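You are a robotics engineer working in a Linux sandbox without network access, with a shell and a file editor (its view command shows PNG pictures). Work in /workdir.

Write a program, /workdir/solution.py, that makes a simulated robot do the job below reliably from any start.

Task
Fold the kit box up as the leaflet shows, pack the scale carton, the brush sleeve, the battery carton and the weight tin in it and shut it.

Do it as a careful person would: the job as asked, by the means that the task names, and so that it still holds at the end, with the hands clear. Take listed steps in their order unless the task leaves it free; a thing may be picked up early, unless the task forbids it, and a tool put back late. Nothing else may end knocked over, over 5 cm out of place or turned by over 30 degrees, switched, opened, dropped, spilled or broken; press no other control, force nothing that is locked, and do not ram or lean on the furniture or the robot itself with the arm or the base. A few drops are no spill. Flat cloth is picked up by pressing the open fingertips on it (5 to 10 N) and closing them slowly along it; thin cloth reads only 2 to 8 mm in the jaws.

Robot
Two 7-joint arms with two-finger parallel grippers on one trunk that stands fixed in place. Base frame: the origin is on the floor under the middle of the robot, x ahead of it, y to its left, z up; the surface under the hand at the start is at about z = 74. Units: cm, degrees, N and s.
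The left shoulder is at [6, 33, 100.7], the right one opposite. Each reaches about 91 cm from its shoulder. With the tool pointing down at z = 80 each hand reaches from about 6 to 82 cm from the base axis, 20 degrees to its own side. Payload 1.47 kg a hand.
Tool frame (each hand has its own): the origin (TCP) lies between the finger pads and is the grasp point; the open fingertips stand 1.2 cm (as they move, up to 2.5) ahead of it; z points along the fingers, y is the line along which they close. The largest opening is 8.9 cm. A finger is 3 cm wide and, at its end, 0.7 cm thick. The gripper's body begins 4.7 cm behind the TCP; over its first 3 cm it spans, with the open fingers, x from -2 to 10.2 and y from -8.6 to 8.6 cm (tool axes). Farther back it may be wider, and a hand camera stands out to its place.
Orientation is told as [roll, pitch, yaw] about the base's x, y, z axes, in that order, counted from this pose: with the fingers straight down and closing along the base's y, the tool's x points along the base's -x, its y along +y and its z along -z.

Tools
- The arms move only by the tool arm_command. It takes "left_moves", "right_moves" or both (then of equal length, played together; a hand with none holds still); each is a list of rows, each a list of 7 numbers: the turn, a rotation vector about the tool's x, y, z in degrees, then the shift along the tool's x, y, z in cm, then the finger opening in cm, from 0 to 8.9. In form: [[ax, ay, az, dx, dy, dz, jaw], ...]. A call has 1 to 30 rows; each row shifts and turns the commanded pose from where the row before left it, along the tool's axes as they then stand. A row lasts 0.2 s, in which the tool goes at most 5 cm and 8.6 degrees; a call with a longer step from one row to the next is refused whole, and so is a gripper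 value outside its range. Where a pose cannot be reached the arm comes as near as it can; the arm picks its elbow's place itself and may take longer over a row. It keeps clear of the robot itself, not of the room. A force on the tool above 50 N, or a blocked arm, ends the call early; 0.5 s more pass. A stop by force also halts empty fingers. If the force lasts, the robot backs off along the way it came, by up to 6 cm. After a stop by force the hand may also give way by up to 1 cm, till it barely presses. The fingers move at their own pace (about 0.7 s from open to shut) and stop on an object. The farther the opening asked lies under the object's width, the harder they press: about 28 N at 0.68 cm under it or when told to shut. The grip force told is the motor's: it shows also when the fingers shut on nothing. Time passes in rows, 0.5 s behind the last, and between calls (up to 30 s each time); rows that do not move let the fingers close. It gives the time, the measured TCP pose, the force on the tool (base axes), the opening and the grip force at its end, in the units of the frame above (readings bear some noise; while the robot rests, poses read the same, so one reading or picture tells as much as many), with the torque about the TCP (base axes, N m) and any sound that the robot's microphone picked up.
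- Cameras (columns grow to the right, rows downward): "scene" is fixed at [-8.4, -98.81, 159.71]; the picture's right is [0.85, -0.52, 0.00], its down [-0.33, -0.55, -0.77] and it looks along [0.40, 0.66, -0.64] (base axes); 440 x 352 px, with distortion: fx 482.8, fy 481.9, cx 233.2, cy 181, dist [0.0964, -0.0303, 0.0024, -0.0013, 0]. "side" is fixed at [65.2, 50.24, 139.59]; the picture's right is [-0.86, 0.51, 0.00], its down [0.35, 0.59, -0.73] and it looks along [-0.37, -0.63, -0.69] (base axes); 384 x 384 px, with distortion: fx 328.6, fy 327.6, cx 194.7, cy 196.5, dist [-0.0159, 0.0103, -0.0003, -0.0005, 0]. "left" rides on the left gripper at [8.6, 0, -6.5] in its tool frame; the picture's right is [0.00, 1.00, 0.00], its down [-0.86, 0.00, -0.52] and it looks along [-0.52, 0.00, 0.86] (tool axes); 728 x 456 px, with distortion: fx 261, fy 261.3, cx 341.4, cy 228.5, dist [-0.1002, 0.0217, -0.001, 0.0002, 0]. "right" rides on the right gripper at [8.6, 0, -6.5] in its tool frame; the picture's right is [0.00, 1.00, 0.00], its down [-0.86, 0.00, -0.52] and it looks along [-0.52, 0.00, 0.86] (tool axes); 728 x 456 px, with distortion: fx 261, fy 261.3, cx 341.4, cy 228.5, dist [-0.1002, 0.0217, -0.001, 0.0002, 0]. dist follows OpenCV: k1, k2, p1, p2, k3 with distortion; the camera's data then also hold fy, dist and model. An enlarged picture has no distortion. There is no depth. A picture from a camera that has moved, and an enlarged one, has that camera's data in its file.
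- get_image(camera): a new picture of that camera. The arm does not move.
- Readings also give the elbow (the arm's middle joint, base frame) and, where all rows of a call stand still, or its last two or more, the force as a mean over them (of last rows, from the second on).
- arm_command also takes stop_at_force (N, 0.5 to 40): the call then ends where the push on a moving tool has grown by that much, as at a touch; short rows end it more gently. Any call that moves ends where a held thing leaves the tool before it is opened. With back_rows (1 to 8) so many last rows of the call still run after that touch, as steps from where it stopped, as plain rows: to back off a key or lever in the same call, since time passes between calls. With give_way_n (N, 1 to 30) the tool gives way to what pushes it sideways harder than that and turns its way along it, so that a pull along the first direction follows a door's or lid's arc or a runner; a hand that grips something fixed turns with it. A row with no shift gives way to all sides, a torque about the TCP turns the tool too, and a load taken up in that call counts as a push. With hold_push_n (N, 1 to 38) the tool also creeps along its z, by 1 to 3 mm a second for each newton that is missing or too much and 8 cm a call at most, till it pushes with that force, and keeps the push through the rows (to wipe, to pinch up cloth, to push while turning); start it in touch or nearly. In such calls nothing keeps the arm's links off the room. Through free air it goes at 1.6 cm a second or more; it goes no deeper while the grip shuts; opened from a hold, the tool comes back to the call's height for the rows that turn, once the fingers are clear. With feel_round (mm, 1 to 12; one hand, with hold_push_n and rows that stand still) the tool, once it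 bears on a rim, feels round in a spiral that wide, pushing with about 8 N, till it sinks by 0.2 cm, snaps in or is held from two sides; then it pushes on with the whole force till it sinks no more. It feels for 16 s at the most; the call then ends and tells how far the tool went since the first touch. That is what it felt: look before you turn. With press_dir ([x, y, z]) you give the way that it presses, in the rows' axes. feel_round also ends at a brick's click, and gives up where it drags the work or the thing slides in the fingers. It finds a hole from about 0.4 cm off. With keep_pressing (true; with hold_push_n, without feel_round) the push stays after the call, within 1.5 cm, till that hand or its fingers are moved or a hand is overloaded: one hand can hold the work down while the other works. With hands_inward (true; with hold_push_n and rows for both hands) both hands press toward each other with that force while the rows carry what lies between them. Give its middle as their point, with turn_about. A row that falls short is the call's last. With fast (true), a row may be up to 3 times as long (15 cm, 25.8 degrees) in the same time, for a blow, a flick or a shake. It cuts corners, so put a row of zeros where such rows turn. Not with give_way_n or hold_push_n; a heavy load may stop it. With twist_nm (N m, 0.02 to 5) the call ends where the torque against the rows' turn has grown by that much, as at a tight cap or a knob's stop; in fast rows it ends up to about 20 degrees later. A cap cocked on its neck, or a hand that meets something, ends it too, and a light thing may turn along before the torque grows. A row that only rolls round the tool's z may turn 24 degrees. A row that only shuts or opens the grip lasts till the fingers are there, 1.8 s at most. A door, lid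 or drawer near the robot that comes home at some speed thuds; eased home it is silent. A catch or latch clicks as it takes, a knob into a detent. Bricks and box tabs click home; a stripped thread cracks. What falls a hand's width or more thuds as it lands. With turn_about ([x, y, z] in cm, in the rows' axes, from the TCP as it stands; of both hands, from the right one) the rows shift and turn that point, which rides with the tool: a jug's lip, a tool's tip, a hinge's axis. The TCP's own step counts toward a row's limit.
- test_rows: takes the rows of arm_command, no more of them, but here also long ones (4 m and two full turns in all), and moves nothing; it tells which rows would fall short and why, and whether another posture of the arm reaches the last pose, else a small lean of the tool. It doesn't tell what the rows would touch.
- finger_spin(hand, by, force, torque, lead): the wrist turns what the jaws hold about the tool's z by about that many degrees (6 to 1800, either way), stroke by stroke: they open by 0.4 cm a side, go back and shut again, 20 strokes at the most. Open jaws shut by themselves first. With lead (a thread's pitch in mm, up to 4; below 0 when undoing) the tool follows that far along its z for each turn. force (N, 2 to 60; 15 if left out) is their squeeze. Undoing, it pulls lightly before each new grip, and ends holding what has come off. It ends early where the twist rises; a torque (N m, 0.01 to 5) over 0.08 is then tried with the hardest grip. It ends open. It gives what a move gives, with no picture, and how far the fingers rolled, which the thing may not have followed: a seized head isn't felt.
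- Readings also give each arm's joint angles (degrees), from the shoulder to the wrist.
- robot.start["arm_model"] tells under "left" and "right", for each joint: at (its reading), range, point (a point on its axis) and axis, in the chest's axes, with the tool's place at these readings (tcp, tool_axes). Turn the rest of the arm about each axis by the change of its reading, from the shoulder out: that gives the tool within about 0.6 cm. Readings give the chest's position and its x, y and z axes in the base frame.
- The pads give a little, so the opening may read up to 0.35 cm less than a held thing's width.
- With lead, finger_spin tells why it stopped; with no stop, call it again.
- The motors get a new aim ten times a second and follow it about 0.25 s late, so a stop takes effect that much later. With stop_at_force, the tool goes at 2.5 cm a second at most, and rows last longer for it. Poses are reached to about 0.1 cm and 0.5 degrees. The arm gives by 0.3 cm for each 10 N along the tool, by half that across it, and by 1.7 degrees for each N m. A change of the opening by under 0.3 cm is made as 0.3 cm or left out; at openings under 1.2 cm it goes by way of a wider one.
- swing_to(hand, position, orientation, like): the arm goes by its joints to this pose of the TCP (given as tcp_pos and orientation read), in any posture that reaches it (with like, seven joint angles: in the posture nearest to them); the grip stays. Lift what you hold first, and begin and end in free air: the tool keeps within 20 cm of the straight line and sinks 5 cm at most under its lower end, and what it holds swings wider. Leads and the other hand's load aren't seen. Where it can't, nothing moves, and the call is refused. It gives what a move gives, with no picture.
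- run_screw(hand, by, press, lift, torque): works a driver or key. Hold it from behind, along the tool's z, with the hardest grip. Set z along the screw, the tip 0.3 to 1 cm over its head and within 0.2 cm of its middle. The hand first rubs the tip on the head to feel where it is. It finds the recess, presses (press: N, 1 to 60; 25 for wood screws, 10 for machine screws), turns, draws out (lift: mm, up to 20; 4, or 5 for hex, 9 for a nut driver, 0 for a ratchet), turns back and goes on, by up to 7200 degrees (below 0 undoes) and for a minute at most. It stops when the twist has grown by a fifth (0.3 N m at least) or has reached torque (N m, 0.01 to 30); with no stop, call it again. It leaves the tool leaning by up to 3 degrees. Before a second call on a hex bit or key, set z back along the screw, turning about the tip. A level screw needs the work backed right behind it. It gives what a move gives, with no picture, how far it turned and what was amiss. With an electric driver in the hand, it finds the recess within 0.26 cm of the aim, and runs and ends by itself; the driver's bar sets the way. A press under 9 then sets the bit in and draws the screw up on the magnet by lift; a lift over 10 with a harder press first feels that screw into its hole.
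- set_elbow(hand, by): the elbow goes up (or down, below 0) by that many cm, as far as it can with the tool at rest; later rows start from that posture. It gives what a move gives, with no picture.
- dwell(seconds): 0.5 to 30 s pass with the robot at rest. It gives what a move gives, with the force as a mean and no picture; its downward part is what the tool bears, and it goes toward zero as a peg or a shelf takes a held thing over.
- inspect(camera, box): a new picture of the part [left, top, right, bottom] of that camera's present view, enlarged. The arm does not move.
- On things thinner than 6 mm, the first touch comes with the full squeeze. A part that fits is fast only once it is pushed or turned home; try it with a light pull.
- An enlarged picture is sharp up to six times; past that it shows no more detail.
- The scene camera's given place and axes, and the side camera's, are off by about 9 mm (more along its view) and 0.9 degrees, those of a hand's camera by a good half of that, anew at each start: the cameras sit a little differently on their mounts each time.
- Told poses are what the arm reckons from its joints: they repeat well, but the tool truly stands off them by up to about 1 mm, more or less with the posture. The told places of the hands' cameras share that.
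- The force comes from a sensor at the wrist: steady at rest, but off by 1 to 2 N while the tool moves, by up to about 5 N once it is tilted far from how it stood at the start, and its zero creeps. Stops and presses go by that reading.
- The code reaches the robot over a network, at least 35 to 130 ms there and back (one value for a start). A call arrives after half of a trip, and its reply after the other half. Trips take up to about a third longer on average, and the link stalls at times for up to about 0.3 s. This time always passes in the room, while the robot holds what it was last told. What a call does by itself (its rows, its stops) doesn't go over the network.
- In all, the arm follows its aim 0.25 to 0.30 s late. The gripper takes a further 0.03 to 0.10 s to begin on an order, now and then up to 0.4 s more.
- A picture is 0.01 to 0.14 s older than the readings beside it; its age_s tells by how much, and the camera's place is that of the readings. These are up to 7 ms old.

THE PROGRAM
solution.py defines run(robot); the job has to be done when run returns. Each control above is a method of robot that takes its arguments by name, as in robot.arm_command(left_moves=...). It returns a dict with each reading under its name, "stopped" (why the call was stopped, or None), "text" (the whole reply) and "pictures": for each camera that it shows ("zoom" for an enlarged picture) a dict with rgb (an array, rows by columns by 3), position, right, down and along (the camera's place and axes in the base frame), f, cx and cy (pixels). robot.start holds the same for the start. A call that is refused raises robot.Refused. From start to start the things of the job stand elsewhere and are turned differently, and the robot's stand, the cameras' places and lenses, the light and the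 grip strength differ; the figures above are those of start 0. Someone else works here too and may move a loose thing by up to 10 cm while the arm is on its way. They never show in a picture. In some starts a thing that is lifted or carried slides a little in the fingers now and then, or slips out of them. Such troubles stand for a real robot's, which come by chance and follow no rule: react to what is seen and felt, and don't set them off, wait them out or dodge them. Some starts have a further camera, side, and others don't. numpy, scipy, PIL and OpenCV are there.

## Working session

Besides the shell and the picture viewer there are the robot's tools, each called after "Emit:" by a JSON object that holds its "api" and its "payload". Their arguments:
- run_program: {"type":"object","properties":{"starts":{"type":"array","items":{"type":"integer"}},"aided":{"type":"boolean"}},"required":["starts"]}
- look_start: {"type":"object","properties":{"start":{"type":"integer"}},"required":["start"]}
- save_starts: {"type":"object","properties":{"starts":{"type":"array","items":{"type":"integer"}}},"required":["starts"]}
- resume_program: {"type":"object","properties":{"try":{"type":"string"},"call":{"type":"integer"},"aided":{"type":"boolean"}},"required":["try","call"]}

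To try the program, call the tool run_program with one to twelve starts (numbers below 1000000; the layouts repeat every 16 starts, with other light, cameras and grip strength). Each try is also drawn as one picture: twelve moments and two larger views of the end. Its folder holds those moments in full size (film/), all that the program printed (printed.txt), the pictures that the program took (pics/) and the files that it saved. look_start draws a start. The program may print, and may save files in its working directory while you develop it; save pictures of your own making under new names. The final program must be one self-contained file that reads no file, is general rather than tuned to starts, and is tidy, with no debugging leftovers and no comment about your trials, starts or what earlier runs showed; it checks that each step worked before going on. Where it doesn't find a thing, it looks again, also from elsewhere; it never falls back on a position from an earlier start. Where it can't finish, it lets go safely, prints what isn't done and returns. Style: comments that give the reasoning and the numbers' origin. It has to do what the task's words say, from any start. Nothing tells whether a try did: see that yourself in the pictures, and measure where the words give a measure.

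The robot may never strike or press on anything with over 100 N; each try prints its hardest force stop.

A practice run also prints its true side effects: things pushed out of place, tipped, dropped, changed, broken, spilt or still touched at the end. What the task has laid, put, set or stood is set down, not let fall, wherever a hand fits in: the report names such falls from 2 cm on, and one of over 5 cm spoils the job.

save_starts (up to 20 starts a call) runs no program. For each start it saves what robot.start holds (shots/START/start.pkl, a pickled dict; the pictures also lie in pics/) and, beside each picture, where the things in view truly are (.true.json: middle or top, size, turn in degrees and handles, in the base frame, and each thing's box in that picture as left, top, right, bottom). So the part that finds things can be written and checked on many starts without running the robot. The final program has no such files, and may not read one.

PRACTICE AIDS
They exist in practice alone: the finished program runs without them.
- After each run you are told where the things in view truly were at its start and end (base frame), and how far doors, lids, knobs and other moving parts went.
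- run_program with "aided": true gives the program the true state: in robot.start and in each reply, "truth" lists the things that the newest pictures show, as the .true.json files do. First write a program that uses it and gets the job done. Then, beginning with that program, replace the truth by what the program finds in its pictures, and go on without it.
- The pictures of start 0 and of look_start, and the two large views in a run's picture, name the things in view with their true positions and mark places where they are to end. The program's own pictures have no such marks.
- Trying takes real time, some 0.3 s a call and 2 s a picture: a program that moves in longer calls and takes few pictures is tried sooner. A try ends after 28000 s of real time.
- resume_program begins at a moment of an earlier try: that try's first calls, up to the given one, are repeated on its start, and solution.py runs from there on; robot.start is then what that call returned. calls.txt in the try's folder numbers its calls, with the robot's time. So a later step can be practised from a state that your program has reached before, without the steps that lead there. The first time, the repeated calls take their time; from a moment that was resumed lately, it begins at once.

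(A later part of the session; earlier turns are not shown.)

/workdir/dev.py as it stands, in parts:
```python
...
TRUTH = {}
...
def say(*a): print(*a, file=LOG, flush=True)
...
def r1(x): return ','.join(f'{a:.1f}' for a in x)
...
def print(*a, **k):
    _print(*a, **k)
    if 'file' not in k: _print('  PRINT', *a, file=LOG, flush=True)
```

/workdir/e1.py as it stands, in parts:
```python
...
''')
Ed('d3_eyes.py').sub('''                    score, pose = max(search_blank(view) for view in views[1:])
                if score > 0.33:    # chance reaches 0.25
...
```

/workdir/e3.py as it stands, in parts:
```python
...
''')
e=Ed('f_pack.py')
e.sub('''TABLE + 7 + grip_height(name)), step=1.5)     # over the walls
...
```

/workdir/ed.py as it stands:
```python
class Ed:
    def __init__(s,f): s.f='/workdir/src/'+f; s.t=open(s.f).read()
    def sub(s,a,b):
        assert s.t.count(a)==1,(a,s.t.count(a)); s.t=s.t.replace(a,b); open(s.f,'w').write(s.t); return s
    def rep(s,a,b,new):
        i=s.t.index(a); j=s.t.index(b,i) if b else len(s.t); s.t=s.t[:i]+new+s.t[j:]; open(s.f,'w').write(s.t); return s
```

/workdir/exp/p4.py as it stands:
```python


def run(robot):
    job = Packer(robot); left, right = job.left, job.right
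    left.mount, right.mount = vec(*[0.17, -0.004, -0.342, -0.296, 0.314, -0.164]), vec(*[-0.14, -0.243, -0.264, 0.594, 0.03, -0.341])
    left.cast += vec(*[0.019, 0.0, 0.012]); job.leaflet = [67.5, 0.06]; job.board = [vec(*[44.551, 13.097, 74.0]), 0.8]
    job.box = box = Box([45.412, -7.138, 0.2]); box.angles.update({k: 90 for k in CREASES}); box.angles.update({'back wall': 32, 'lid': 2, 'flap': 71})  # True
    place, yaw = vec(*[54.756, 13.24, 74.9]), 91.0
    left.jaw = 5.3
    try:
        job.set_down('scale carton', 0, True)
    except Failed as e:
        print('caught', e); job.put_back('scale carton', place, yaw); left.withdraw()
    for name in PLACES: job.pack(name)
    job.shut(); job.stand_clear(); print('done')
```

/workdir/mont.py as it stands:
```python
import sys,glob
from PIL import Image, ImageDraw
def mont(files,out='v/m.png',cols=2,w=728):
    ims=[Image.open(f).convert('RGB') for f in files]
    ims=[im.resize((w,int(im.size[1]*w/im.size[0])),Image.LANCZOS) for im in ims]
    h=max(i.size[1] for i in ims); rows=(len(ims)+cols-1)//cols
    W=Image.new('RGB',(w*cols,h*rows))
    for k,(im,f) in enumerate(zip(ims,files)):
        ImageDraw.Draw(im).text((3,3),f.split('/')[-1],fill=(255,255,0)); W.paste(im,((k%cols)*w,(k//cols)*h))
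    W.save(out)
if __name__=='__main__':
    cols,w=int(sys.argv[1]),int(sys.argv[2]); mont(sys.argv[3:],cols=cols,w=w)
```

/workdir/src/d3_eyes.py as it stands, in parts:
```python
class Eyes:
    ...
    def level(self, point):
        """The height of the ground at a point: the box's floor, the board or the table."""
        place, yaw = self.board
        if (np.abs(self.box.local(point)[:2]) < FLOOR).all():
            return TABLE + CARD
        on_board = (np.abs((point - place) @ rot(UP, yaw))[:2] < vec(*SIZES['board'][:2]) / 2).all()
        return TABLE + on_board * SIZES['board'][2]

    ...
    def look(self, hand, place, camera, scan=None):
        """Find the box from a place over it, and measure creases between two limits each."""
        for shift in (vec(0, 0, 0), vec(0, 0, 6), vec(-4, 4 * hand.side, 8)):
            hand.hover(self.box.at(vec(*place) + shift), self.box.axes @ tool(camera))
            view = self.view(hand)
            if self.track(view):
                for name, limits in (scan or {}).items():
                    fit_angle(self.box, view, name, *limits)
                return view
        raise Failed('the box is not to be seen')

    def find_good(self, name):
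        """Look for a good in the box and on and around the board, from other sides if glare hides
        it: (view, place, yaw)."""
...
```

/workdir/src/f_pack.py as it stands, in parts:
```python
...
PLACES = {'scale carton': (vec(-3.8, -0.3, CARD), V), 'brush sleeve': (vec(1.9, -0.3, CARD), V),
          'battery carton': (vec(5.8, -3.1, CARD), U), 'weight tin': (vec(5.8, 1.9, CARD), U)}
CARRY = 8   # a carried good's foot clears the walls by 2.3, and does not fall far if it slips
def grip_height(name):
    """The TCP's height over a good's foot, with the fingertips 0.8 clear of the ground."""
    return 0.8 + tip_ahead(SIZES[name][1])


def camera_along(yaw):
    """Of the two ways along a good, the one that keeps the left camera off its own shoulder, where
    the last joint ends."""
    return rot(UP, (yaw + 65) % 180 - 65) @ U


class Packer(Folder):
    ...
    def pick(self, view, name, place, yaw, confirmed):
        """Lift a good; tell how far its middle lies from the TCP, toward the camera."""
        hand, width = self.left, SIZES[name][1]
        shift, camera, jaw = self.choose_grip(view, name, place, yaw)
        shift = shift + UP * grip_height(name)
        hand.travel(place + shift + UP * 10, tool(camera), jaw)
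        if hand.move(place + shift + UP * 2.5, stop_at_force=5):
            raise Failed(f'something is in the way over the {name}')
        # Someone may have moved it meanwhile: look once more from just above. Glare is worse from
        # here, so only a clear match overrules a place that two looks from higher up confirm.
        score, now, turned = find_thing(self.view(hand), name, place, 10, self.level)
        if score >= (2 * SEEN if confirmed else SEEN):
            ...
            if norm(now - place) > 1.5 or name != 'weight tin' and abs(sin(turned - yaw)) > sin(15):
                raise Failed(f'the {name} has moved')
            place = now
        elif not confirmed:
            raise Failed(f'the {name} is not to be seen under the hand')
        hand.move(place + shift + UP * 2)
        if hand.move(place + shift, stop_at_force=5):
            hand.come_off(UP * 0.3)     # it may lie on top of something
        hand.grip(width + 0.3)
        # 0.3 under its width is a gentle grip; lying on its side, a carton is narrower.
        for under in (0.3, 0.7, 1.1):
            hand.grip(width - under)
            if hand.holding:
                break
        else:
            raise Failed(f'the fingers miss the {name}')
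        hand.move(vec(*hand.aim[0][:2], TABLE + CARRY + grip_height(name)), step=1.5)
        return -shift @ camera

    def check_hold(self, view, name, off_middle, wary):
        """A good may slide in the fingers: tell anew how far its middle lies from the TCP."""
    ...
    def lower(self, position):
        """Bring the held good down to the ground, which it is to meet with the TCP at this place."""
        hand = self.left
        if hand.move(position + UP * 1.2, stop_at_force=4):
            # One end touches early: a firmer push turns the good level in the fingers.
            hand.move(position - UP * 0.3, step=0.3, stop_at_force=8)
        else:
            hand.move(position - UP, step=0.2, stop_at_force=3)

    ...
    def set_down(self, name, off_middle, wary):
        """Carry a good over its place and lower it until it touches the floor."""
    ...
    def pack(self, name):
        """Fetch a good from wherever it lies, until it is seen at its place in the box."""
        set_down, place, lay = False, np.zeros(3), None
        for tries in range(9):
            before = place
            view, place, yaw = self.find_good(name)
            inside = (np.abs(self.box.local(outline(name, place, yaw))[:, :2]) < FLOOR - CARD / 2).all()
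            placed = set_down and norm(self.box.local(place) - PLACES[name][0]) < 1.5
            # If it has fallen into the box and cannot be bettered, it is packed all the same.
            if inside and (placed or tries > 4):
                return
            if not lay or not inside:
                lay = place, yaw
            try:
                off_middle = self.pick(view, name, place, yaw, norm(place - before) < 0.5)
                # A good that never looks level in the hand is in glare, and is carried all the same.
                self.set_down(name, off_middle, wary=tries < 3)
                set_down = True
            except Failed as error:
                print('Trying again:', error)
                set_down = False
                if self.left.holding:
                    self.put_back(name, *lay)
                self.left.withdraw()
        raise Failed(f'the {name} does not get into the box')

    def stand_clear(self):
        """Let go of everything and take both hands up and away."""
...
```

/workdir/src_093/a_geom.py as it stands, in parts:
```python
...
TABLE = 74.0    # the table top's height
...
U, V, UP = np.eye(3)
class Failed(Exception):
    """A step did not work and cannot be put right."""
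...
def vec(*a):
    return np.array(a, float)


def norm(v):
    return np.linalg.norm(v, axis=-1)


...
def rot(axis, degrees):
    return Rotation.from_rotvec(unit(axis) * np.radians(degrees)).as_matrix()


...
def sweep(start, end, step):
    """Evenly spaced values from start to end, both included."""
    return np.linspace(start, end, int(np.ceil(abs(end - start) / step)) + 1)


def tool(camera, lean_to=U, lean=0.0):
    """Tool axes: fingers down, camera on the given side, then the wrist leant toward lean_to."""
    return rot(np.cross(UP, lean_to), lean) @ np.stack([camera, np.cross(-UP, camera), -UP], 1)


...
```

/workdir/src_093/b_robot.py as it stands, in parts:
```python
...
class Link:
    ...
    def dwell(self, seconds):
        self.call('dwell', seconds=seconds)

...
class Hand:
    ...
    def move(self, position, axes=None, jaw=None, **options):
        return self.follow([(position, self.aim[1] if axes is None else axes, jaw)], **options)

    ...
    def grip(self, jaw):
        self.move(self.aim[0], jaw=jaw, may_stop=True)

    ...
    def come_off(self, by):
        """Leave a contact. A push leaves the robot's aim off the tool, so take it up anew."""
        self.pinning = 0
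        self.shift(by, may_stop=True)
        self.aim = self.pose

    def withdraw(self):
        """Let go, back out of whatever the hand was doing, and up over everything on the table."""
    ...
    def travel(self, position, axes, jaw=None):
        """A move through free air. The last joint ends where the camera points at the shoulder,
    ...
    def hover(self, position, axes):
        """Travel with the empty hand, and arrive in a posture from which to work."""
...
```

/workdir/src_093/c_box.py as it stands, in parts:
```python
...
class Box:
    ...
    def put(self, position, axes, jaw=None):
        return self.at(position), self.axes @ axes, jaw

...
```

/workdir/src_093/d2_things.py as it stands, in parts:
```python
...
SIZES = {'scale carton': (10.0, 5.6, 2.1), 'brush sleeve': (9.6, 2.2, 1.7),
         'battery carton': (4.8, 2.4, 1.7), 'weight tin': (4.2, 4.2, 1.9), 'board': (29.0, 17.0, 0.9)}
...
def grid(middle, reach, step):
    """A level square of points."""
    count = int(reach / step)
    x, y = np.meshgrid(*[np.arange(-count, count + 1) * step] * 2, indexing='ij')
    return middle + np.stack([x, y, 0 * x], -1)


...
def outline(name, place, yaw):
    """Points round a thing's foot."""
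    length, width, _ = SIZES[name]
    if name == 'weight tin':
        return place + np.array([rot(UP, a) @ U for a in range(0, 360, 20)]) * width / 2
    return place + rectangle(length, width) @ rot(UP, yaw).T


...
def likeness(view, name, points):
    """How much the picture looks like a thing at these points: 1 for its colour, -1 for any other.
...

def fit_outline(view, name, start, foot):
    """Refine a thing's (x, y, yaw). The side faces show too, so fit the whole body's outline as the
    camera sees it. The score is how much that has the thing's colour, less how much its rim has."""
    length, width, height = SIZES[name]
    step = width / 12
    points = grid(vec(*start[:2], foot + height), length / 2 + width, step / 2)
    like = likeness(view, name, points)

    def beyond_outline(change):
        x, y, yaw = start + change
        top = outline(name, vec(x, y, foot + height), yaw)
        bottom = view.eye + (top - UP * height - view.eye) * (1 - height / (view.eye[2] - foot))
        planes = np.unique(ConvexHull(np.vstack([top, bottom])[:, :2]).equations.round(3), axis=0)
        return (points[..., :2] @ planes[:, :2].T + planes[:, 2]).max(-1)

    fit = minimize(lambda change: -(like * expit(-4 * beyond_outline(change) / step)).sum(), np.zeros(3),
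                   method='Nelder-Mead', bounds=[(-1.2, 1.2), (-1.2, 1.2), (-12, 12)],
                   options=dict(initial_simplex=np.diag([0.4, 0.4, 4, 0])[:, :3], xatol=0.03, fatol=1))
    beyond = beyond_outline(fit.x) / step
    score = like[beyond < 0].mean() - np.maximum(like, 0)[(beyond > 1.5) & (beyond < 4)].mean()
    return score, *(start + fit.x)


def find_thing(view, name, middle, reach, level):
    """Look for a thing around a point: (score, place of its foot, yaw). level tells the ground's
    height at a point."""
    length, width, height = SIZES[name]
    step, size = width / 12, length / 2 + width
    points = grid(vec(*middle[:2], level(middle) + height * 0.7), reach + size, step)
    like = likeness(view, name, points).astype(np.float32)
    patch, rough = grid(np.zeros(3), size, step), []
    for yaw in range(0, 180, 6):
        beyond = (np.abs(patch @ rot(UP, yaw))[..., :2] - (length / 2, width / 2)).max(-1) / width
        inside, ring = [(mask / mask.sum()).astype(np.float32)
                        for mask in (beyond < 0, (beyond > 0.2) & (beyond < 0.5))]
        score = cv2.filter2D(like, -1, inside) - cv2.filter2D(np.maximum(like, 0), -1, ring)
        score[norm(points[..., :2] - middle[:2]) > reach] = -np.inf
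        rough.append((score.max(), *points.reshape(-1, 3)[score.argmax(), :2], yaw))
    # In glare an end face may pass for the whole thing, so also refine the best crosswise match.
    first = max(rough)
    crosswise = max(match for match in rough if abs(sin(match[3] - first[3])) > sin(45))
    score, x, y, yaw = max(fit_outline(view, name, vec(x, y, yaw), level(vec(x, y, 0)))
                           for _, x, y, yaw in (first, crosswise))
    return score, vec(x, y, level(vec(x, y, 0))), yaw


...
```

```bash
cd /workdir; head -42 runs/097_start359/log.txt | cut -c1-170; python mont.py 3 600 $(ls runs/097_start359/pics/*_left.png | head -7 | tail -6)
```

```text
1 t1000 view:783 get_image
  thing scale carton 0.64 at 54.7,13.2,81.1 92
2 t1002 set_down:1548  L(-1.5 3.2 10.8) F(-0 0 0) w5.31 J[15 23 32 112 -16 50 146] STOP row 6 (left hand): the held thing left the tool
3 t1004 set_down:1548  L(-3.9 -0.4 10.9) F(-0 -0 0) w5.31 J[19 25 33 109 -17 51 150]
4 t1005 set_down:1548  L(-3.8 -0.3 11.0) F(0 0 -0) w5.31 J[19 24 33 110 -17 51 150]
5 t1005 view:783 get_image
  see 5 0.16 at 45.5,-7.5,-1.0
  PRINT caught the scale carton slips out of the fingers
6 t1008 put_back:1568  L(-3.8 0.0 21.0) F(0 0 0) w5.31 J[18 16 35 102 -10 64 146]
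7 t1010 put_back:1569  L(8.9 21.0 21.0) F(-0 -0 0) w5.31 J[0 12 24 106 -5 63 117]
8 t1011 put_back:1569  L(8.9 20.9 21.0) F(0 0 -0) w5.31 J[0 12 24 106 -6 63 117]
9 t1018 lower:1528  L(8.9 20.9 5.0) F(0 0 0) w5.31 J[1 27 22 115 -15 41 124]
10 t1021 lower:1532  L(8.9 21.0 3.1) F(-0 0 1) w5.31 J[2 29 20 115 -16 38 124] STOP row 11 (left hand): touch
11 t1022 release:1535  L(8.9 21.0 3.1) F(0 0 -0) w6.19 J[2 29 20 115 -16 38 124]
12 t1024 release:1536  L(8.9 20.9 11.1) F(0 0 -0) w6.19 J[1 20 23 113 -11 49 121]
13 t1024   L(8.8 20.9 14.2) F(0 0 -0) w6.19 J[0 17 23 111 -9 53 119]
14 t1026   L(8.9 21.0 22.0) F(-0 0 -0) w6.19 J[0 12 24 104 -6 65 117]
15 t1028 look:855  L(0.1 -3.0 22.0) F(1 0 -0) w6.19 J[22 26 32 87 -14 71 146]
16 t1029 look:855  L(-0.1 -3.1 22.0) F(0 0 -0) w6.19 J[23 26 32 87 -14 70 146]
17 t1029 view:783 get_image
  see 17 0.17 at 45.4,-7.2,0.5
  thing scale carton 0.31 at 48.1,3.8,74.0 122
18 t1036 pick:1486  L(1.8 12.4 12.9) F(0 0 0) w8.0 J[-18 20 56 119 -21 51 -9]
19 t1037 pick:1486  L(1.8 12.5 13.0) F(0 -0 -0) w8.0 J[-18 20 56 119 -21 51 -9]
20 t1041 pick:1487  L(1.8 12.5 5.6) F(1 1 2) w8.04 J[-11 29 47 121 -31 43 -2]
21 t1041 view:783 get_image
  thing scale carton 0.30 at 45.4,3.8,74.0 1
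  PRINT Trying again: the scale carton has moved
22 t1042 pack:1596  L(1.8 12.5 8.5) F(0 0 0) w8.0 J[-15 26 52 120 -28 47 -4]
23 t1043 pack:1596  L(1.8 12.4 22.0) F(0 -0 0) w8.0 J[-24 11 61 111 -11 64 -16]
24 t1048 look:855  L(0.1 -2.9 22.0) F(0 0 -0) w8.0 J[19 26 36 88 -16 70 148]
25 t1049 look:855  L(-0.0 -3.1 22.0) F(0 0 -0) w8.0 J[20 27 36 87 -16 71 148]
26 t1049 view:783 get_image
  see 26 0.14 at 45.5,-7.3,0.7
  thing scale carton 0.34 at 48.1,3.3,74.0 126
27 t1056 pick:1486  L(0.6 13.3 12.8) F(0 0 0) w8.0 J[-24 19 62 122 -22 51 -4]
28 t1057 pick:1486  L(0.8 13.3 13.0) F(0 -0 -0) w8.0 J[-25 19 62 122 -22 51 -5]
29 t1061 pick:1487  L(0.7 13.3 5.5) F(0 0 -0) w8.0 J[-17 29 52 124 -34 43 3]
30 t1061 view:783 get_image
  thing scale carton 0.71 at 45.8,3.4,74.0 5
  PRINT Trying again: the scale carton has moved
31 t1062 pack:1596  L(0.7 13.4 8.5) F(0 0 -0) w8.0 J[-20 25 56 124 -29 46 0]
```

View /workdir/v/m.png

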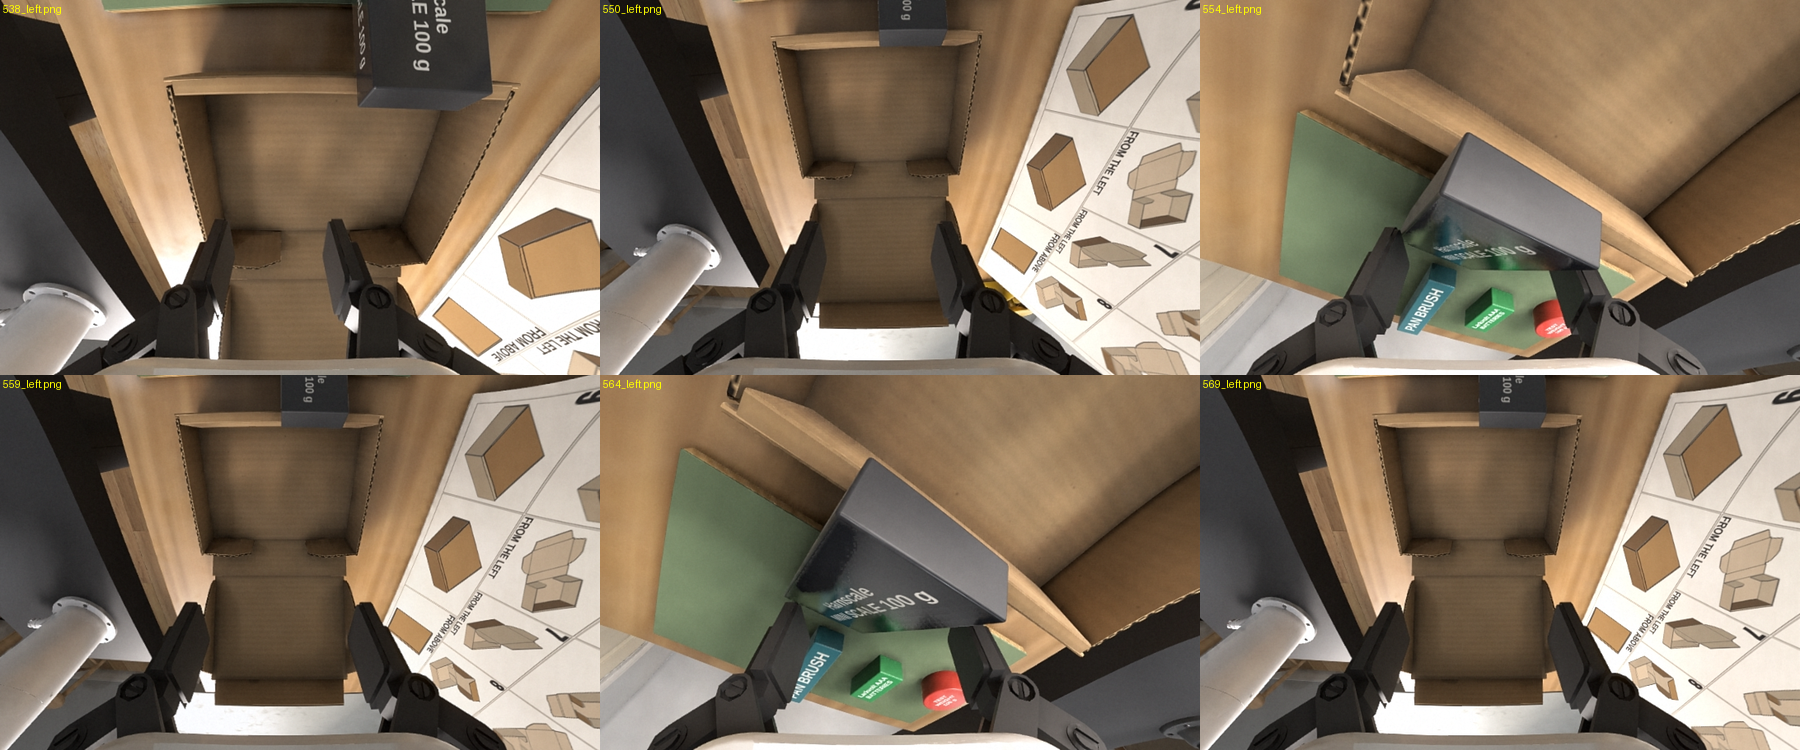

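```bash
cd /workdir
cat > e4.py <<'E'
from ed import Ed
e=Ed('d2_things.py')
e.rep('def fit_outline(','def find_thing','''def body(name, middle, axes):
    """Points round a thing's bottom and top."""
    ring, half = outline(name, np.zeros(3), 0), UP * SIZES[name][2] / 2
    return middle + np.vstack([ring - half, ring + half]) @ axes.T


def beyond_outline(view, points, solid):
    """How far a level square of points lies outside the outline that a solid has in the view."""
    rays = solid - view.eye
    shadow = view.eye + rays * (points[0, 0, 2] - view.eye[2]) / rays[:, 2:]
    planes = np.unique(ConvexHull(shadow[:, :2]).equations.round(3), axis=0)
    return (points[..., :2] @ planes[:, :2].T + planes[:, 2]).max(-1)


def fit_outline(view, name, start, foot):
    """Refine a thing's (x, y, yaw). The side faces show too, so fit the whole body's outline as the
    camera sees it. The score is how much that has the thing's colour, less how much its rim has."""
    length, width, height = SIZES[name]
    step = width / 12
    points = grid(vec(*start[:2], foot + height), length / 2 + width, step / 2)
    like = likeness(view, name, points)

    def beyond(change):
        x, y, yaw = start + change
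        return beyond_outline(view, points, body(name, vec(x, y, foot + height / 2), rot(UP, yaw))) / step

    fit = minimize(lambda change: -(like * expit(-4 * beyond(change))).sum(), np.zeros(3),
                   method='Nelder-Mead', bounds=[(-1.2, 1.2), (-1.2, 1.2), (-12, 12)],
                   options=dict(initial_simplex=np.diag([0.4, 0.4, 4, 0])[:, :3], xatol=0.03, fatol=1))
    out = beyond(fit.x)
    score = like[out < 0].mean() - np.maximum(like, 0)[(out > 1.5) & (out < 4)].mean()
    return score, *(start + fit.x)


def lying(yaw, pitch, roll):
    """The axes of a thing whose front end is raised by the pitch."""
    return rot(UP, yaw) @ rot(-V, pitch) @ rot(U, roll)


def fit_fallen(views, name, near):
    """Fit a good that may lie anyhow to views from several sides: (middle, yaw, pitch, roll)."""
    length, width, _ = SIZES[name]
    step, reach = width / 12, length / 2 + 5
    # Begin in the middle of the space that has its colour in all views at once.
    space = np.array([grid(vec(*near[:2], TABLE + z), reach, 0.4) for z in sweep(0.5, 7.5, 0.5)])
    shared = np.min([[likeness(view, name, layer) for layer in space] for view in views], axis=0)
    middle = softmax(shared.ravel() / 0.2) @ space.reshape(-1, 3)
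    points = grid(middle, length / 2 + 3, step)
    likes = [likeness(view, name, points) for view in views]

    def misfit(x):
        solid = body(name, x[:3], lying(*x[3:]))
        found = sum((like * expit(-4 * beyond_outline(view, points, solid) / step)).sum()
                    for view, like in zip(views, likes))
        # Outlines tell little of a thin good's roll, and it seldom has much.
        return (x[5] / 100) ** 2 - found * step ** 2 / (length * width * len(views))

    starts = sorted((vec(*middle, yaw, pitch, 0) for yaw in range(0, 360, 15) for pitch in (10, 35, 60)),
                    key=misfit)
    simplex = np.diag([0.7, 0.7, 0.7, 10, 10, 10, 0])[:, :6]
    x = min((minimize(misfit, start, method='Nelder-Mead',
                      options=dict(initial_simplex=start + simplex, xatol=0.3, fatol=0.002))
             for start in starts[:4]), key=lambda fit: fit.fun).x
    return (x[:3], *x[3:]) if x[4] >= 0 else (x[:3], x[3] + 180, -x[4], -x[5])


''')
e=Ed('d3_eyes.py')
e.t+='''    def look_round(self, name, near):
        """How a good lies that may have fallen, from three sides: (middle, yaw, pitch, roll)."""
        views = []
        for camera in (V, U, -V):
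            self.left.hover(vec(*near[:2], TABLE + 18) + camera * 2, tool(camera))
            views.append(self.view(self.left))
        return fit_fallen(views, name, near)


'''
e.sub('''not to be seen')


    def look_round''','''not to be seen')

    def look_round''')
e=Ed('f_pack.py')
e.sub('''        hand.grip(width + 0.3)
        # 0.3 under its width is a gentle grip; lying on its side, a carton is narrower.
        for under in (0.3, 0.7, 1.1):
            hand.grip(width - under)
            if hand.holding:
                break
        else:
            raise Failed(f'the fingers miss the {name}')
        hand.move(vec(*hand.aim[0][:2], TABLE + CARRY + grip_height(name)), step=1.5)
        return -shift @ camera
''','''        self.take_up(name)
        return -shift @ camera

    def pick_fallen(self, name, middle, yaw, pitch, roll):
        """Lift a good that leans on a wall or lies on another good, and turn it level. With the hand
        square to its top, the fingers keep clear of what it rests on."""
        hand = self.left
        # On a steep good the camera goes over the high end, or it would meet the ground.
        camera = U if pitch > 15 else rot(UP, -yaw) @ camera_along(yaw)
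        axes = lying(yaw, min(pitch, 40), np.clip(roll, -25, 25)) @ tool(camera)
        position = middle - axes[:, 2] * (grip_height(name) - SIZES[name][2] / 2)
        hand.hover(position - axes[:, 2] * 6 + UP * 6, axes)
        hand.move(position - axes[:, 2] * 6, jaw=SIZES[name][1] + 2.8)
        if hand.move(position, stop_at_force=5):
            hand.come_off(axes[:, 2] * -0.3)
        self.take_up(name)
        hand.travel(hand.aim[0] + UP * 2, tool(rot(UP, yaw) @ camera))

    def take_up(self, name):
        hand, width = self.left, SIZES[name][1]
        hand.grip(width + 0.3)
        # 0.3 under its width is a gentle grip; lying on its side, a carton is narrower.
        for under in (0.3, 0.7, 1.1):
            hand.grip(width - under)
            if hand.holding:
                return hand.move(vec(*hand.aim[0][:2], TABLE + CARRY + grip_height(name)), step=1.5)
        raise Failed(f'the fingers miss the {name}')
''')
e.sub('''        hand, width = self.left, SIZES[name][1]
        shift, camera, jaw''','''        hand = self.left
        shift, camera, jaw''')
e.sub('''            if not lay or not inside:
                lay = place, yaw
            try:
                off_middle = self.pick(view, name, place, yaw, norm(place - before) < 0.5)
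''','''            lay = lay or (place, yaw)
            try:
                # If it has fallen, it may not lie flat. Every other try takes the trouble to see.
                fallen = self.look_round(name, place) if tries % 2 else None
                if fallen and fallen[0][2] > self.level(fallen[0]) + SIZES[name][2] / 2 + 0.7:
                    self.pick_fallen(name, *fallen)
                    off_middle = 0
                else:
                    off_middle = self.pick(view, name, place, yaw, norm(place - before) < 0.5)
''')
E
python e4.py; tail -22 src/d3_eyes.py; (echo; echo; echo 'def run(robot):'; sed -n 4,8p exp/p4.py; cat <<'E'
    left.jaw = 5.3
    def fit_fallen2(views, name, near, f=fit_fallen):
        r = f(views, name, near); t = TRUTH.get(name, {})
        say('  FALLEN', name, r1(r[0]), r1(r[1:]), 'true', t.get('centre'), t.get('yaw'), t.get('tilt')); return r
    globals()['fit_fallen'] = fit_fallen2
    name = 'scale carton'
    first = [True]
    _pick = Packer.pick
    try:
        job.set_down(name, 0, True)
    except Failed as e:
        print('caught', e); left.withdraw()
    for name in PLACES: job.pack(name)
    job.stand_clear(); print('done')
E
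) > exp/p5.py; ./mk2.sh exp/p5.py
```

```text
            score, place, yaw = find_thing(view, name, self.box.at(0, 0, 0), 10, self.level)
            if score < SEEN:
                self.left.home()    # with a good in the hand, the arm has no such way to untwist
                self.left.travel(self.board[0] + shift, tool(camera))
                view = self.view(self.left)
                score, *board = find_thing(view, 'board', self.board[0], 11, lambda _: TABLE)
                if score > 0.5:
                    self.board = board
                score, place, yaw = find_thing(view, name, self.board[0], reach, self.level)
            if score >= SEEN:
                return view, place, yaw
        raise Failed(f'the {name} is not to be seen')

    def look_round(self, name, near):
        """How a good lies that may have fallen, from three sides: (middle, yaw, pitch, roll)."""
        views = []
        for camera in (V, U, -V):
            self.left.hover(vec(*near[:2], TABLE + 18) + camera * 2, tool(camera))
            views.append(self.view(self.left))
        return fit_fallen(views, name, near)
```

Emit:
{"api": "resume_program", "payload": {"try": "094_start359", "call": 479, "aided": true}}

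```text
start 359: the program ran to its end; ended at 1230 s after 146 calls; force stops 0; side effects: none; picture: runs/098_start359/film.png
truly, at the start (base frame, cm): kit box middle [46.5, -15.5, 74.1], turned -179.0 degrees; scale carton middle [54.6, 13.2, 75.9], turned -90.0 degrees; kit box inside top [46.5, -15.7, 74.3], turned -179.0 degrees; brush sleeve middle [46.6, 13.2, 75.7], turned -90.0 degrees; battery carton middle [40.6, 14.1, 75.7], turned -90.0 degrees; weight tin middle [34.1, 12.1, 75.8], turned -90.0 degrees; goods board middle [44.6, 13.2, 74.4], turned -90.0 degrees; kit box right side middle [34.2, -15.7, 74.1], turned to 0.0 degrees (shut 90.0, open 0.0); kit box back wall middle [46.7, -25.9, 74.1], turned to -0.0 degrees (shut 90.0, open 0.0); kit box right back ear middle [34.4, -26.0, 74.1], turned to 0.0 degrees (shut 90.0, open 0.0); kit box front wall middle [46.4, -5.2, 74.1], turned to -0.0 degrees (shut 90.0, open 0.0); kit box right front ear middle [34.1, -5.5, 74.1], turned to -0.0 degrees (shut 90.0, open 0.0); kit box wall top middle [46.3, -2.2, 74.1], turned to -0.0 degrees (shut 90.0, open 0.0); kit box left side middle [58.9, -15.4, 74.1], turned to 0.0 degrees (shut 90.0, open 0.0); kit box inner wall middle [46.3, 0.7, 74.1], turned to -0.0 degrees (shut 90.0, open 0.0); kit box left back ear middle [59.0, -25.6, 74.1], turned to 0.0 degrees (shut 90.0, open 0.0)
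truly, at the end (base frame, cm): kit box middle [45.4, -7.1, 74.1], turned -180.0 degrees; scale carton middle [41.8, -7.2, 75.3], turned 90.0 degrees; kit box inside top [45.4, -7.3, 74.3], turned -180.0 degrees; brush sleeve middle [47.4, -7.4, 75.1], turned -89.0 degrees; battery carton middle [51.2, -10.7, 75.1], turned -179.0 degrees; weight tin middle [51.3, -5.6, 75.2], turned 180.0 degrees; kit box lid flap middle [45.6, -28.8, 88.9], turned to 71.1 degrees (shut 90.0, open 0.0); kit box right lid wing middle [36.4, -23.3, 83.9], turned to 92.1 degrees (shut 90.0, open 0.0); kit box lid middle [45.5, -24.4, 82.1], turned to 4.2 degrees (shut 90.0, open 0.0); kit box left lid wing middle [54.8, -23.2, 83.9], turned to 88.1 degrees (shut 90.0, open 0.0); kit box right back ear middle [38.7, -14.7, 76.8], turned to 86.2 degrees (shut 90.0, open 0.0); kit box back wall middle [45.5, -16.9, 75.8], turned to 37.4 degrees (shut 90.0, open 0.0); kit box left back ear middle [52.2, -14.6, 76.8], turned to 85.3 degrees (shut 90.0, open 0.0); goods board middle [44.6, 13.2, 74.4], turned -90.0 degrees; kit box right side middle [35.7, -7.2, 76.8], turned to 89.5 degrees (shut 90.0, open 0.0); kit box wall top middle [45.4, 0.2, 79.4], turned to 91.0 degrees (shut 90.0, open 0.0)
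truly, parts that move: kit box right side turns from 90 (shut) to 0 (open) degrees: 0 at the start, 0 to 89.5 on the way, 89.5 at the end; kit box back wall turns from 90 (shut) to 0 (open) degrees: -0 at the start, -0 to 37.4 on the way, 37.4 at the end; kit box right back ear turns from 90 (shut) to 0 (open) degrees: 0 at the start, 0 to 86.2 on the way, 86.2 at the end; kit box front wall turns from 90 (shut) to 0 (open) degrees: -0 at the start, -0 to 89.5 on the way, 89.5 at the end; kit box right front ear turns from 90 (shut) to 0 (open) degrees: -0 at the start, -0 to 89.6 on the way, 89.6 at the end; kit box wall top turns from 90 (shut) to 0 (open) degrees: -0 at the start, -0 to 91 on the way, 91 at the end; kit box left side turns from 90 (shut) to 0 (open) degrees: 0 at the start, 0 to 89.4 on the way, 89.4 at the end; kit box inner wall turns from 90 (shut) to 0 (open) degrees: -0 at the start, -0 to 88.3 on the way, 88.3 at the end
caught the scale carton slips out of the fingers
Trying again: the scale carton is not to be seen under the hand
done
```

```bash
cd /workdir; grep FALLEN runs/098_start359/log.txt; cat > e5.py <<'E'
from ed import Ed
e=Ed('f_pack.py')
e.sub('''                # If it has fallen, it may not lie flat. Every other try takes the trouble to see.
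                fallen = self.look_round(name, place) if tries % 2 else None
                if fallen and fallen[0][2] > self.level(fallen[0]) + SIZES[name][2] / 2 + 0.7:
                    self.pick_fallen(name, *fallen)
                    off_middle = 0
                else:
                    off_middle = self.pick(view, name, place, yaw, norm(place - before) < 0.5)
''','''                # After a mishap it may not lie flat. The two ways to pick it take turns, so that
                # neither can fail for ever.
                fallen = tries and not fallen and self.find_fallen(name, place)
                off_middle = (self.pick_fallen(name, *fallen) if fallen else
                              self.pick(view, name, place, yaw, norm(place - before) < 0.5))
''').sub('''        set_down, place, lay = False, np.zeros(3), None
''','''        set_down, place, lay, fallen = False, np.zeros(3), None, None
''').sub('''tool(rot(UP, yaw) @ camera))
''','''tool(rot(UP, yaw) @ camera))
        return 0.0
''')
e=Ed('d3_eyes.py')
e.rep('    def look_round(',None,'''    def find_fallen(self, name, near):
        """Look at a good from three sides. If it does not lie flat on the ground, tell how it lies:
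        (middle, yaw, pitch, roll)."""
        views = []
        for camera in (V, U, -V):
            self.left.hover(vec(*near[:2], TABLE + 18) + camera * 2, tool(camera))
            views.append(self.view(self.left))
        middle, *angles = fit_fallen(views, name, near)
        return (middle, *angles) if middle[2] > self.level(middle) + SIZES[name][2] / 2 + 0.7 else None


''')
E
python e5.py; (echo; echo; echo 'def run(robot):'; sed -n 4,8p exp/p4.py; cat <<'E'
    left.jaw = 5.3
    rng = np.random.default_rng(SEED)
    def fit_fallen2(views, name, near, f=fit_fallen):
        r = f(views, name, near); t = TRUTH.get(name, {})
        say('  FALLEN', name, r1(r[0]), r1(r[1:]), 'true', t.get('centre'), t.get('yaw'), t.get('tilt')); return r
    globals()['fit_fallen'] = fit_fallen2
    real = job.set_down; drops = [0]
    def drop(name):
        u, v, yaw = rng.uniform(-6, 6), rng.uniform(4.5, 11), rng.uniform(-35, 35)
        left.travel(*box.put(vec(u, v, CARRY + grip_height(name)), tool(rot(UP, yaw) @ V)))
        left.grip(SIZES[name][1] + 1); job.link.dwell(1)
        say('  DROP', name, r1((u, v, yaw)))
        raise Failed('dropped')
    def set_down(name, off, wary):
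        if drops[0]:
            job.check_hold(job.view(left), name, off, wary)
            drops[0] -= 1; drop(name)
        real(name, off, wary)
    job.set_down = set_down
    try: drop('scale carton')
    except Failed: left.withdraw()
    for name, n in zip(PLACES, (2, 2, 1, 1)):
        for again in range(2):
            drops[0] = n
            try: job.pack(name); say('  PACKED', name)
            except Failed as e: print('GAVE UP', e)
    job.stand_clear(); print('done')
SEED = 1
E
) > exp/p6.py; ./mk2.sh exp/p6.py
```

```text
  FALLEN scale carton 48.3,3.9,78.4 271.3,40.0,-0.5 true [48.4, 4.0, 78.5] -90.0 34
```

Emit:
{"api": "resume_program", "payload": {"try": "094_start359", "call": 479, "aided": true}}

```text
start 359: the program ran to its end; ended at 1374 s after 240 calls; force stops 0; side effects: scale carton was let fall 3 cm into its place; picture: runs/099_start359/film.png
truly, at the start (base frame, cm): kit box middle [46.5, -15.5, 74.1], turned -179.0 degrees; scale carton middle [54.6, 13.2, 75.9], turned -90.0 degrees; kit box inside top [46.5, -15.7, 74.3], turned -179.0 degrees; brush sleeve middle [46.6, 13.2, 75.7], turned -90.0 degrees; battery carton middle [40.6, 14.1, 75.7], turned -90.0 degrees; weight tin middle [34.1, 12.1, 75.8], turned -90.0 degrees; goods board middle [44.6, 13.2, 74.4], turned -90.0 degrees; kit box right side middle [34.2, -15.7, 74.1], turned to 0.0 degrees (shut 90.0, open 0.0); kit box back wall middle [46.7, -25.9, 74.1], turned to -0.0 degrees (shut 90.0, open 0.0); kit box right back ear middle [34.4, -26.0, 74.1], turned to 0.0 degrees (shut 90.0, open 0.0); kit box front wall middle [46.4, -5.2, 74.1], turned to -0.0 degrees (shut 90.0, open 0.0); kit box right front ear middle [34.1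, -5.5, 74.1], turned to -0.0 degrees (shut 90.0, open 0.0); kit box wall top middle [46.3, -2.2, 74.1], turned to -0.0 degrees (shut 90.0, open 0.0); kit box left side middle [58.9, -15.4, 74.1], turned to 0.0 degrees (shut 90.0, open 0.0); kit box inner wall middle [46.3, 0.7, 74.1], turned to -0.0 degrees (shut 90.0, open 0.0); kit box left back ear middle [59.0, -25.6, 74.1], turned to 0.0 degrees (shut 90.0, open 0.0)
truly, at the end (base frame, cm): kit box middle [47.5, 11.3, 77.6], turned 57.0 degrees; scale carton middle [45.3, 4.6, 76.8], turned -33.0 degrees; kit box inside top [47.3, 11.3, 77.7], turned 57.0 degrees; brush sleeve middle [47.0, 13.4, 75.7], turned -83.0 degrees; weight tin middle [34.1, 12.1, 75.8], turned -90.0 degrees; kit box right lid wing middle [37.2, 25.3, 89.6], turned to 91.8 degrees (shut 90.0, open 0.0); kit box lid flap middle [26.9, 19.9, 91.8], turned to 70.7 degrees (shut 90.0, open 0.0); kit box lid middle [31.7, 18.9, 85.4], turned to 3.1 degrees (shut 90.0, open 0.0); kit box right back ear middle [44.4, 20.1, 82.3], turned to 85.8 degrees (shut 90.0, open 0.0); kit box back wall middle [39.0, 16.2, 79.4], turned to 34.6 degrees (shut 90.0, open 0.0); kit box right side middle [52.3, 18.4, 82.8], turned to 89.4 degrees (shut 90.0, open 0.0); kit box left lid wing middle [27.5, 10.5, 84.6], turned to 87.9 degrees (shut 90.0, open 0.0); kit box left back ear middle [37.3, 9.2, 78.6], turned to 86.5 degrees (shut 90.0, open 0.0); goods board middle [44.6, 13.2, 74.4], turned -90.0 degrees; kit box right front ear middle [56.9, 12.1, 81.7], turned to 89.6 degrees (shut 90.0, open 0.0); kit box wall top middle [53.1, 6.0, 82.4], turned to 90.9 degrees (shut 90.0, open 0.0)
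truly, parts that move: kit box right side turns from 90 (shut) to 0 (open) degrees: 0 at the start, 0 to 89.5 on the way, 89.4 at the end; kit box back wall turns from 90 (shut) to 0 (open) degrees: -0 at the start, -0 to 39.4 on the way, 34.6 at the end; kit box right back ear turns from 90 (shut) to 0 (open) degrees: 0 at the start, 0 to 86.2 on the way, 85.8 at the end; kit box front wall turns from 90 (shut) to 0 (open) degrees: -0 at the start, -0 to 89.5 on the way, 89.5 at the end; kit box right front ear turns from 90 (shut) to 0 (open) degrees: -0 at the start, -0 to 89.6 on the way, 89.6 at the end; kit box wall top turns from 90 (shut) to 0 (open) degrees: -0 at the start, -0 to 91 on the way, 90.9 at the end; kit box left side turns from 90 (shut) to 0 (open) degrees: 0 at the start, 0 to 90.5 on the way, 90.5 at the end; kit box inner wall turns from 90 (shut) to 0 (open) degrees: -0 at the start, -0 to 88.4 on the way, 88.4 at the end
Trying again: something is in the way over the scale carton
Trying again: dropped
Trying again: something is in the way over the scale carton
Trying again: left hand out of reach, approached as far as the arm can
Trying again: dropped
Trying again: the scale carton does not go into the box
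GAVE UP the box is not to be seen
GAVE UP the box is not to be seen
GAVE UP the box is not to be seen
GAVE UP the box is not to be seen
GAVE UP the box is not to be seen
GAVE UP the box is not to be seen
GAVE UP the box is not to be seen
GAVE UP the box is not to be seen
done
```

```bash
cd /workdir
grep -v "view:\|  see" runs/099_start359/log.txt | sed 's/ J\[[^]]*\]//' | cut -c1-210 | grep -n "PRINT\|FALLEN\|DROP\|STOP\|SHORT\|box=\|scale=\|thing" | head -90
```

```text
1:1 t1002   L(45.5 3.6 84.9) F(0 0 -0) w5.31 fw=90 wt=91 iw=88 flap=71 nside=90 nfe=90 fside=89 ffe=90 fbe=85 box=45.4,-7.1,0 scale=46.6,4.9,79.3,-110,18 brush=46.6,13.2,75.7,-89,0 battery=40.6,14.1,75.7,-90,0 we
6:  DROP scale carton 0.1,10.7,-24.9
11:  thing scale carton 0.32 err -2.1,-1.1 -17
14:13 t1022 pick:1540  L(-3.7 13.1 6.8) F(0 -0 2) w8.04 box=45.5,-7.2,1 scale=46.7,4.8,79.3,-110,18 brush=46.6,13.1,75.7,-89,0 STOP row 2 (left hand): touch
15:  PRINT Trying again: something is in the way over the scale carton
20:  thing scale carton 0.30 err -2.2,-1.1 -17
31:  FALLEN scale carton 46.6,4.8,79.2 251.0,17.9,4.3 true [46.7, 4.8, 79.3] -110.0 18
37:37 t1061 take_up:1579  L(1.2 12.6 7.1) F(0 0 0) w5.56 scale=46.6,4.8,79.3,-109,18 brush=46.6,13.1,75.8,-89,2
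38:38 t1062 take_up:1581  L(1.1 12.7 10.9) F(0 -0 -1) w5.56 scale=46.6,4.9,83.2,-109,18 brush=46.6,13.1,75.7,-89,0
39:39 t1064 pick_fallen:1571  L(1.1 12.7 12.9) F(0 0 -1) w5.56 scale=46.7,5.4,85,-109,2
40:40 t1065 pick_fallen:1571  L(1.2 12.7 13.0) F(0 0 -1) w5.56 scale=46.7,5.4,85.2,-109,2
41:  thing scale carton 0.85 err 0.1,0.5 1
42:42 t1070 pack:1663  L(5.3 6.5 11.0) F(0 0 -1) w5.56 scale=50.9,-0.7,83.2,84,2
43:43 t1071 pack:1663  L(5.4 6.5 10.9) F(0 0 -1) w5.56 scale=51,-0.8,83.1,85,2
44:44 t1072 pack:1663  L(5.4 6.5 11.0) F(0 0 0) w6.64 box=45.5,-7,1 scale=51,-2.6,78.5,91,43
46:  DROP scale carton 5.4,6.5,-5.4
47:  PRINT Trying again: dropped
52:  thing scale carton 0.76 err 1.0,0.4 -15
55:53 t1087 pick:1540  L(7.4 8.2 7.0) F(0 0 1) w8.04 box=45.5,-7.1,1 scale=51.2,-4,78,91,35 STOP row 2 (left hand): touch
56:  PRINT Trying again: something is in the way over the scale carton
61:  thing scale carton 0.82 err 0.8,0.2 -10
68:  FALLEN scale carton 51.1,-3.9,78.0 88.8,39.3,-3.9 true [51.2, -4.0, 78.0] 91.0 35
69:68 t1111 pick_fallen:1566  L(4.9 -1.4 16.2) F(0 0 -0) w8.04 SHORT row 27 (row 27: the arm is stretched; short by 0.3 cm and 7.0 degrees)
72:71 t1120 pick_fallen:1566  L(4.7 -0.9 16.4) F(-0 0 -1) w8.88 SHORT row 17 (row 17: the arm is stretched; short by 0.9 cm and 2.0 degrees)
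73:  PRINT Trying again: left hand out of reach, approached as far as the arm can
74:72 t1121 pack:1670  L(4.6 -1.0 16.5) F(-0 0 -1) w8.88 SHORT row 1 (row 1: the arm is stretched; short by 2.9 cm and 0.0 degrees)
79:  thing scale carton 0.82 err 0.8,0.2 -9
83:  thing scale carton 0.35 err -1.9,-1.1 11
86:84 t1144 take_up:1576  L(6.5 3.4 3.3) F(1 0 0) w5.92 box=44.8,-5.6,-9 scale=51.8,-4.3,77.9,81,33
87:85 t1150 take_up:1579  L(6.5 3.4 3.4) F(0 -0 -0) w5.8 box=44.7,-5.8,-8
88:86 t1151 take_up:1581  L(6.5 3.3 11.0) F(0 0 -2) w5.8 box=44.8,-5.8,-8 scale=51.8,-4.3,85.5,82,33
89:  thing scale carton 0.52 err -0.8,-4.4 -35
90:88 t1154 pack:1663  L(4.0 7.0 11.1) F(0 -0 -2) w5.8 box=42.7,-3.5,4/1 scale=49.3,-0.7,85.6,93,33
91:89 t1155 pack:1663  L(3.9 7.3 10.8) F(0 0 -2) w5.8 box=42.7,-3.4,4 scale=49.2,-0.4,85.4,94,33
92:90 t1156 pack:1663  L(3.9 7.3 11.0) F(0 0 -0) w6.64 bw=32 box=43,-3.1,3/3 scale=49.3,-0.8,78.4,93,35
94:  DROP scale carton 3.9,7.2,3.5
95:  PRINT Trying again: dropped
100:  thing scale carton 0.82 err 0.5,0.4 -7
111:  FALLEN scale carton 49.3,-1.0,78.1 92.5,37.2,0.3 true [49.3, -0.8, 78.4] 93.0 35
116:114 t1198 take_up:1576  L(6.5 0.8 5.6) F(0 0 -0) w5.92 box=42.4,-3.1,3/3 scale=49.1,-1,78.1,93,31
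117:115 t1204 take_up:1579  L(6.5 0.8 5.7) F(0 0 -1) w5.84 bw=33 box=42.4,-3,3/3 scale=49.1,-1,78.1,92,31
118:116 t1206 take_up:1581  L(6.5 0.8 11.0) F(0 0 -2) w5.84 box=42.4,-3,3/4 scale=49.1,-1,83.5,92,31
119:117 t1207 pick_fallen:1571  L(6.4 0.8 12.9) F(-0 0 -2) w5.84 bw=39 box=42.5,-5.9,3/34 scale=49.1,-2.1,85,92,6
120:118 t1208 pick_fallen:1571  L(6.5 0.7 13.0) F(0 0 -2) w5.84 box=42.6,-6,3/34 scale=49.2,-2.2,85.1,92,6
121:  thing scale carton 0.69 err -0.3,-0.6 -5
122:120 t1210 set_down:1619  L(-3.7 0.3 11.0) F(0 0 -2) w5.84 box=32.4,-7,3/34 scale=39,-3.1,83.1,93,6
123:121 t1211 set_down:1619  L(-3.8 0.4 10.9) F(0 0 -2) w5.84 box=32.4,-7,4/33 scale=38.9,-3.1,83.1,93,6
124:  thing scale carton 0.67 err 0.0,-0.7 -0
125:123 t1213 set_down:1626  L(-3.8 0.5 11.0) F(0 0 -2) w5.84 box=32.4,-6.9,4/33 scale=39,-3,83.1,93,6
126:124 t1215 lower:1599  L(-3.8 0.5 7.9) F(0 0 -1) w5.84 fside=90 fbe=86 box=32.4,-6.8,4/31 scale=38.9,-3,80.1,93,4 STOP row 2 (left hand): touch
127:125 t1216 lower:1601  L(-3.8 0.4 7.7) F(0 0 -1) w5.84 box=32.4,-6.8,4/28 scale=39,-3.1,79.8,93,0 STOP row 5 (left hand): touch
128:126 t1218 set_down:1630  L(-3.9 0.5 10.6) F(0 0 -2) w5.84 box=32.3,-6.7,4/28 scale=38.9,-3,82.8,93,1
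129:127 t1218 set_down:1619  L(-3.7 0.4 11.1) F(0 0 -2) w5.84 box=32.4,-6.7,3/28 scale=39,-3,83.3,93,1
130:128 t1219 set_down:1619  L(-3.8 0.5 11.0) F(0 0 -2) w5.84 box=32.4,-6.7,4/28 scale=38.9,-3,83.1,93,0
131:  thing scale carton 0.65 err -0.1,-0.2 -3
132:130 t1221 set_down:1626  L(-3.8 -0.0 10.9) F(0 0 -2) w5.84 box=32.4,-7.2,4/28 scale=39,-3.5,83.1,93,1
133:131 t1224 lower:1599  L(-3.8 -0.1 7.5) F(0 0 -2) w5.84 box=32.4,-7.1,3/25 scale=38.9,-3.5,79.7,93,2 STOP row 2 (left hand): touch
134:132 t1226 lower:1601  L(-3.8 -0.3 7.1) F(0 0 -2) w5.84 box=32.4,-7.2,3/20 scale=39,-3.8,79.3,93,7 STOP row 5 (left hand): touch
135:133 t1226 set_down:1630  L(-3.8 -0.3 10.1) F(0 0 -2) w5.84 nside=89 scale=39,-3.8,82.4,93,7
136:134 t1227 set_down:1619  L(-3.8 -0.0 10.9) F(0 0 -2) w5.84 box=32.4,-6.9,3/21 scale=38.9,-3.6,83.1,93,6
137:135 t1228 set_down:1619  L(-3.8 -0.1 11.0) F(0 0 -2) w5.84 box=32.4,-7,3/21 scale=39,-3.6,83.3,93,6
138:  thing scale carton 0.49 err -0.7,0.2 -15
139:137 t1232 set_down:1619  L(-3.7 -0.6 11.2) F(0 0 -2) w5.84 box=24,2.8,3/21 scale=30.6,6.2,83.4,93,6
140:138 t1233 set_down:1619  L(-3.9 -0.5 10.8) F(0 0 -2) w5.84 box=23.8,3,3/21 scale=30.4,6.3,83.1,93,6
141:  thing scale carton 0.52 err -0.1,0.5 -0
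142:  PRINT Trying again: the scale carton does not go into the box
143:140 t1236 put_back:1639  L(4.2 -11.0 20.9) F(0 0 -2) w5.8 box=23.9,3,3/21 scale=30.4,6.4,93.2,93,6
144:141 t1240 put_back:1640  L(18.0 -14.4 20.9) F(0 0 -2) w5.84 box=46.2,11.1,-127/21 scale=44.5,3.9,93.2,-37,7
145:142 t1241 put_back:1640  L(18.0 -14.3 21.0) F(0 0 -2) w5.84 box=46.1,11.1,-127/21
146:143 t1247 lower:1599  L(18.1 -14.4 7.9) F(0 0 -1) w5.84 box=46.3,11.2,-127/20 scale=44.6,4,80.2,-37,7 brush=46.6,13.1,75.8,-89,0 STOP row 5 (left hand): touch
147:144 t1249 lower:1601  L(18.3 -14.5 7.5) F(0 0 -1) w5.84 fbe=87 box=46.6,11,-127/20 scale=44.9,3.8,79.9,-37,8 brush=46.5,13.2,75.8,-88,1 STOP row 5 (left hand): touch
148:145 t1251 release:1606  L(18.3 -14.6 7.5) F(0 0 -0) w6.19 bw=34 fbe=86 box=47.5,11.3,-123/16 scale=45.3,4.6,76.8,-33,16 brush=47,13.4,75.7,-83,0 battery=40.5,14.2,75.7,-90,0
158:  PRINT GAVE UP the box is not to be seen
165:  PRINT GAVE UP the box is not to be seen
172:  PRINT GAVE UP the box is not to be seen
179:  PRINT GAVE UP the box is not to be seen
186:  PRINT GAVE UP the box is not to be seen
193:  PRINT GAVE UP the box is not to be seen
200:  thing weight tin -0.55 err -15.5,2.7 -12
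205:  thing board -0.47 err 5.4,11.0 12
206:  thing weight tin 0.00 err 10.8,17.6 11
213:  PRINT GAVE UP the box is not to be seen
220:  PRINT GAVE UP the box is not to be seen
227:  PRINT done
```

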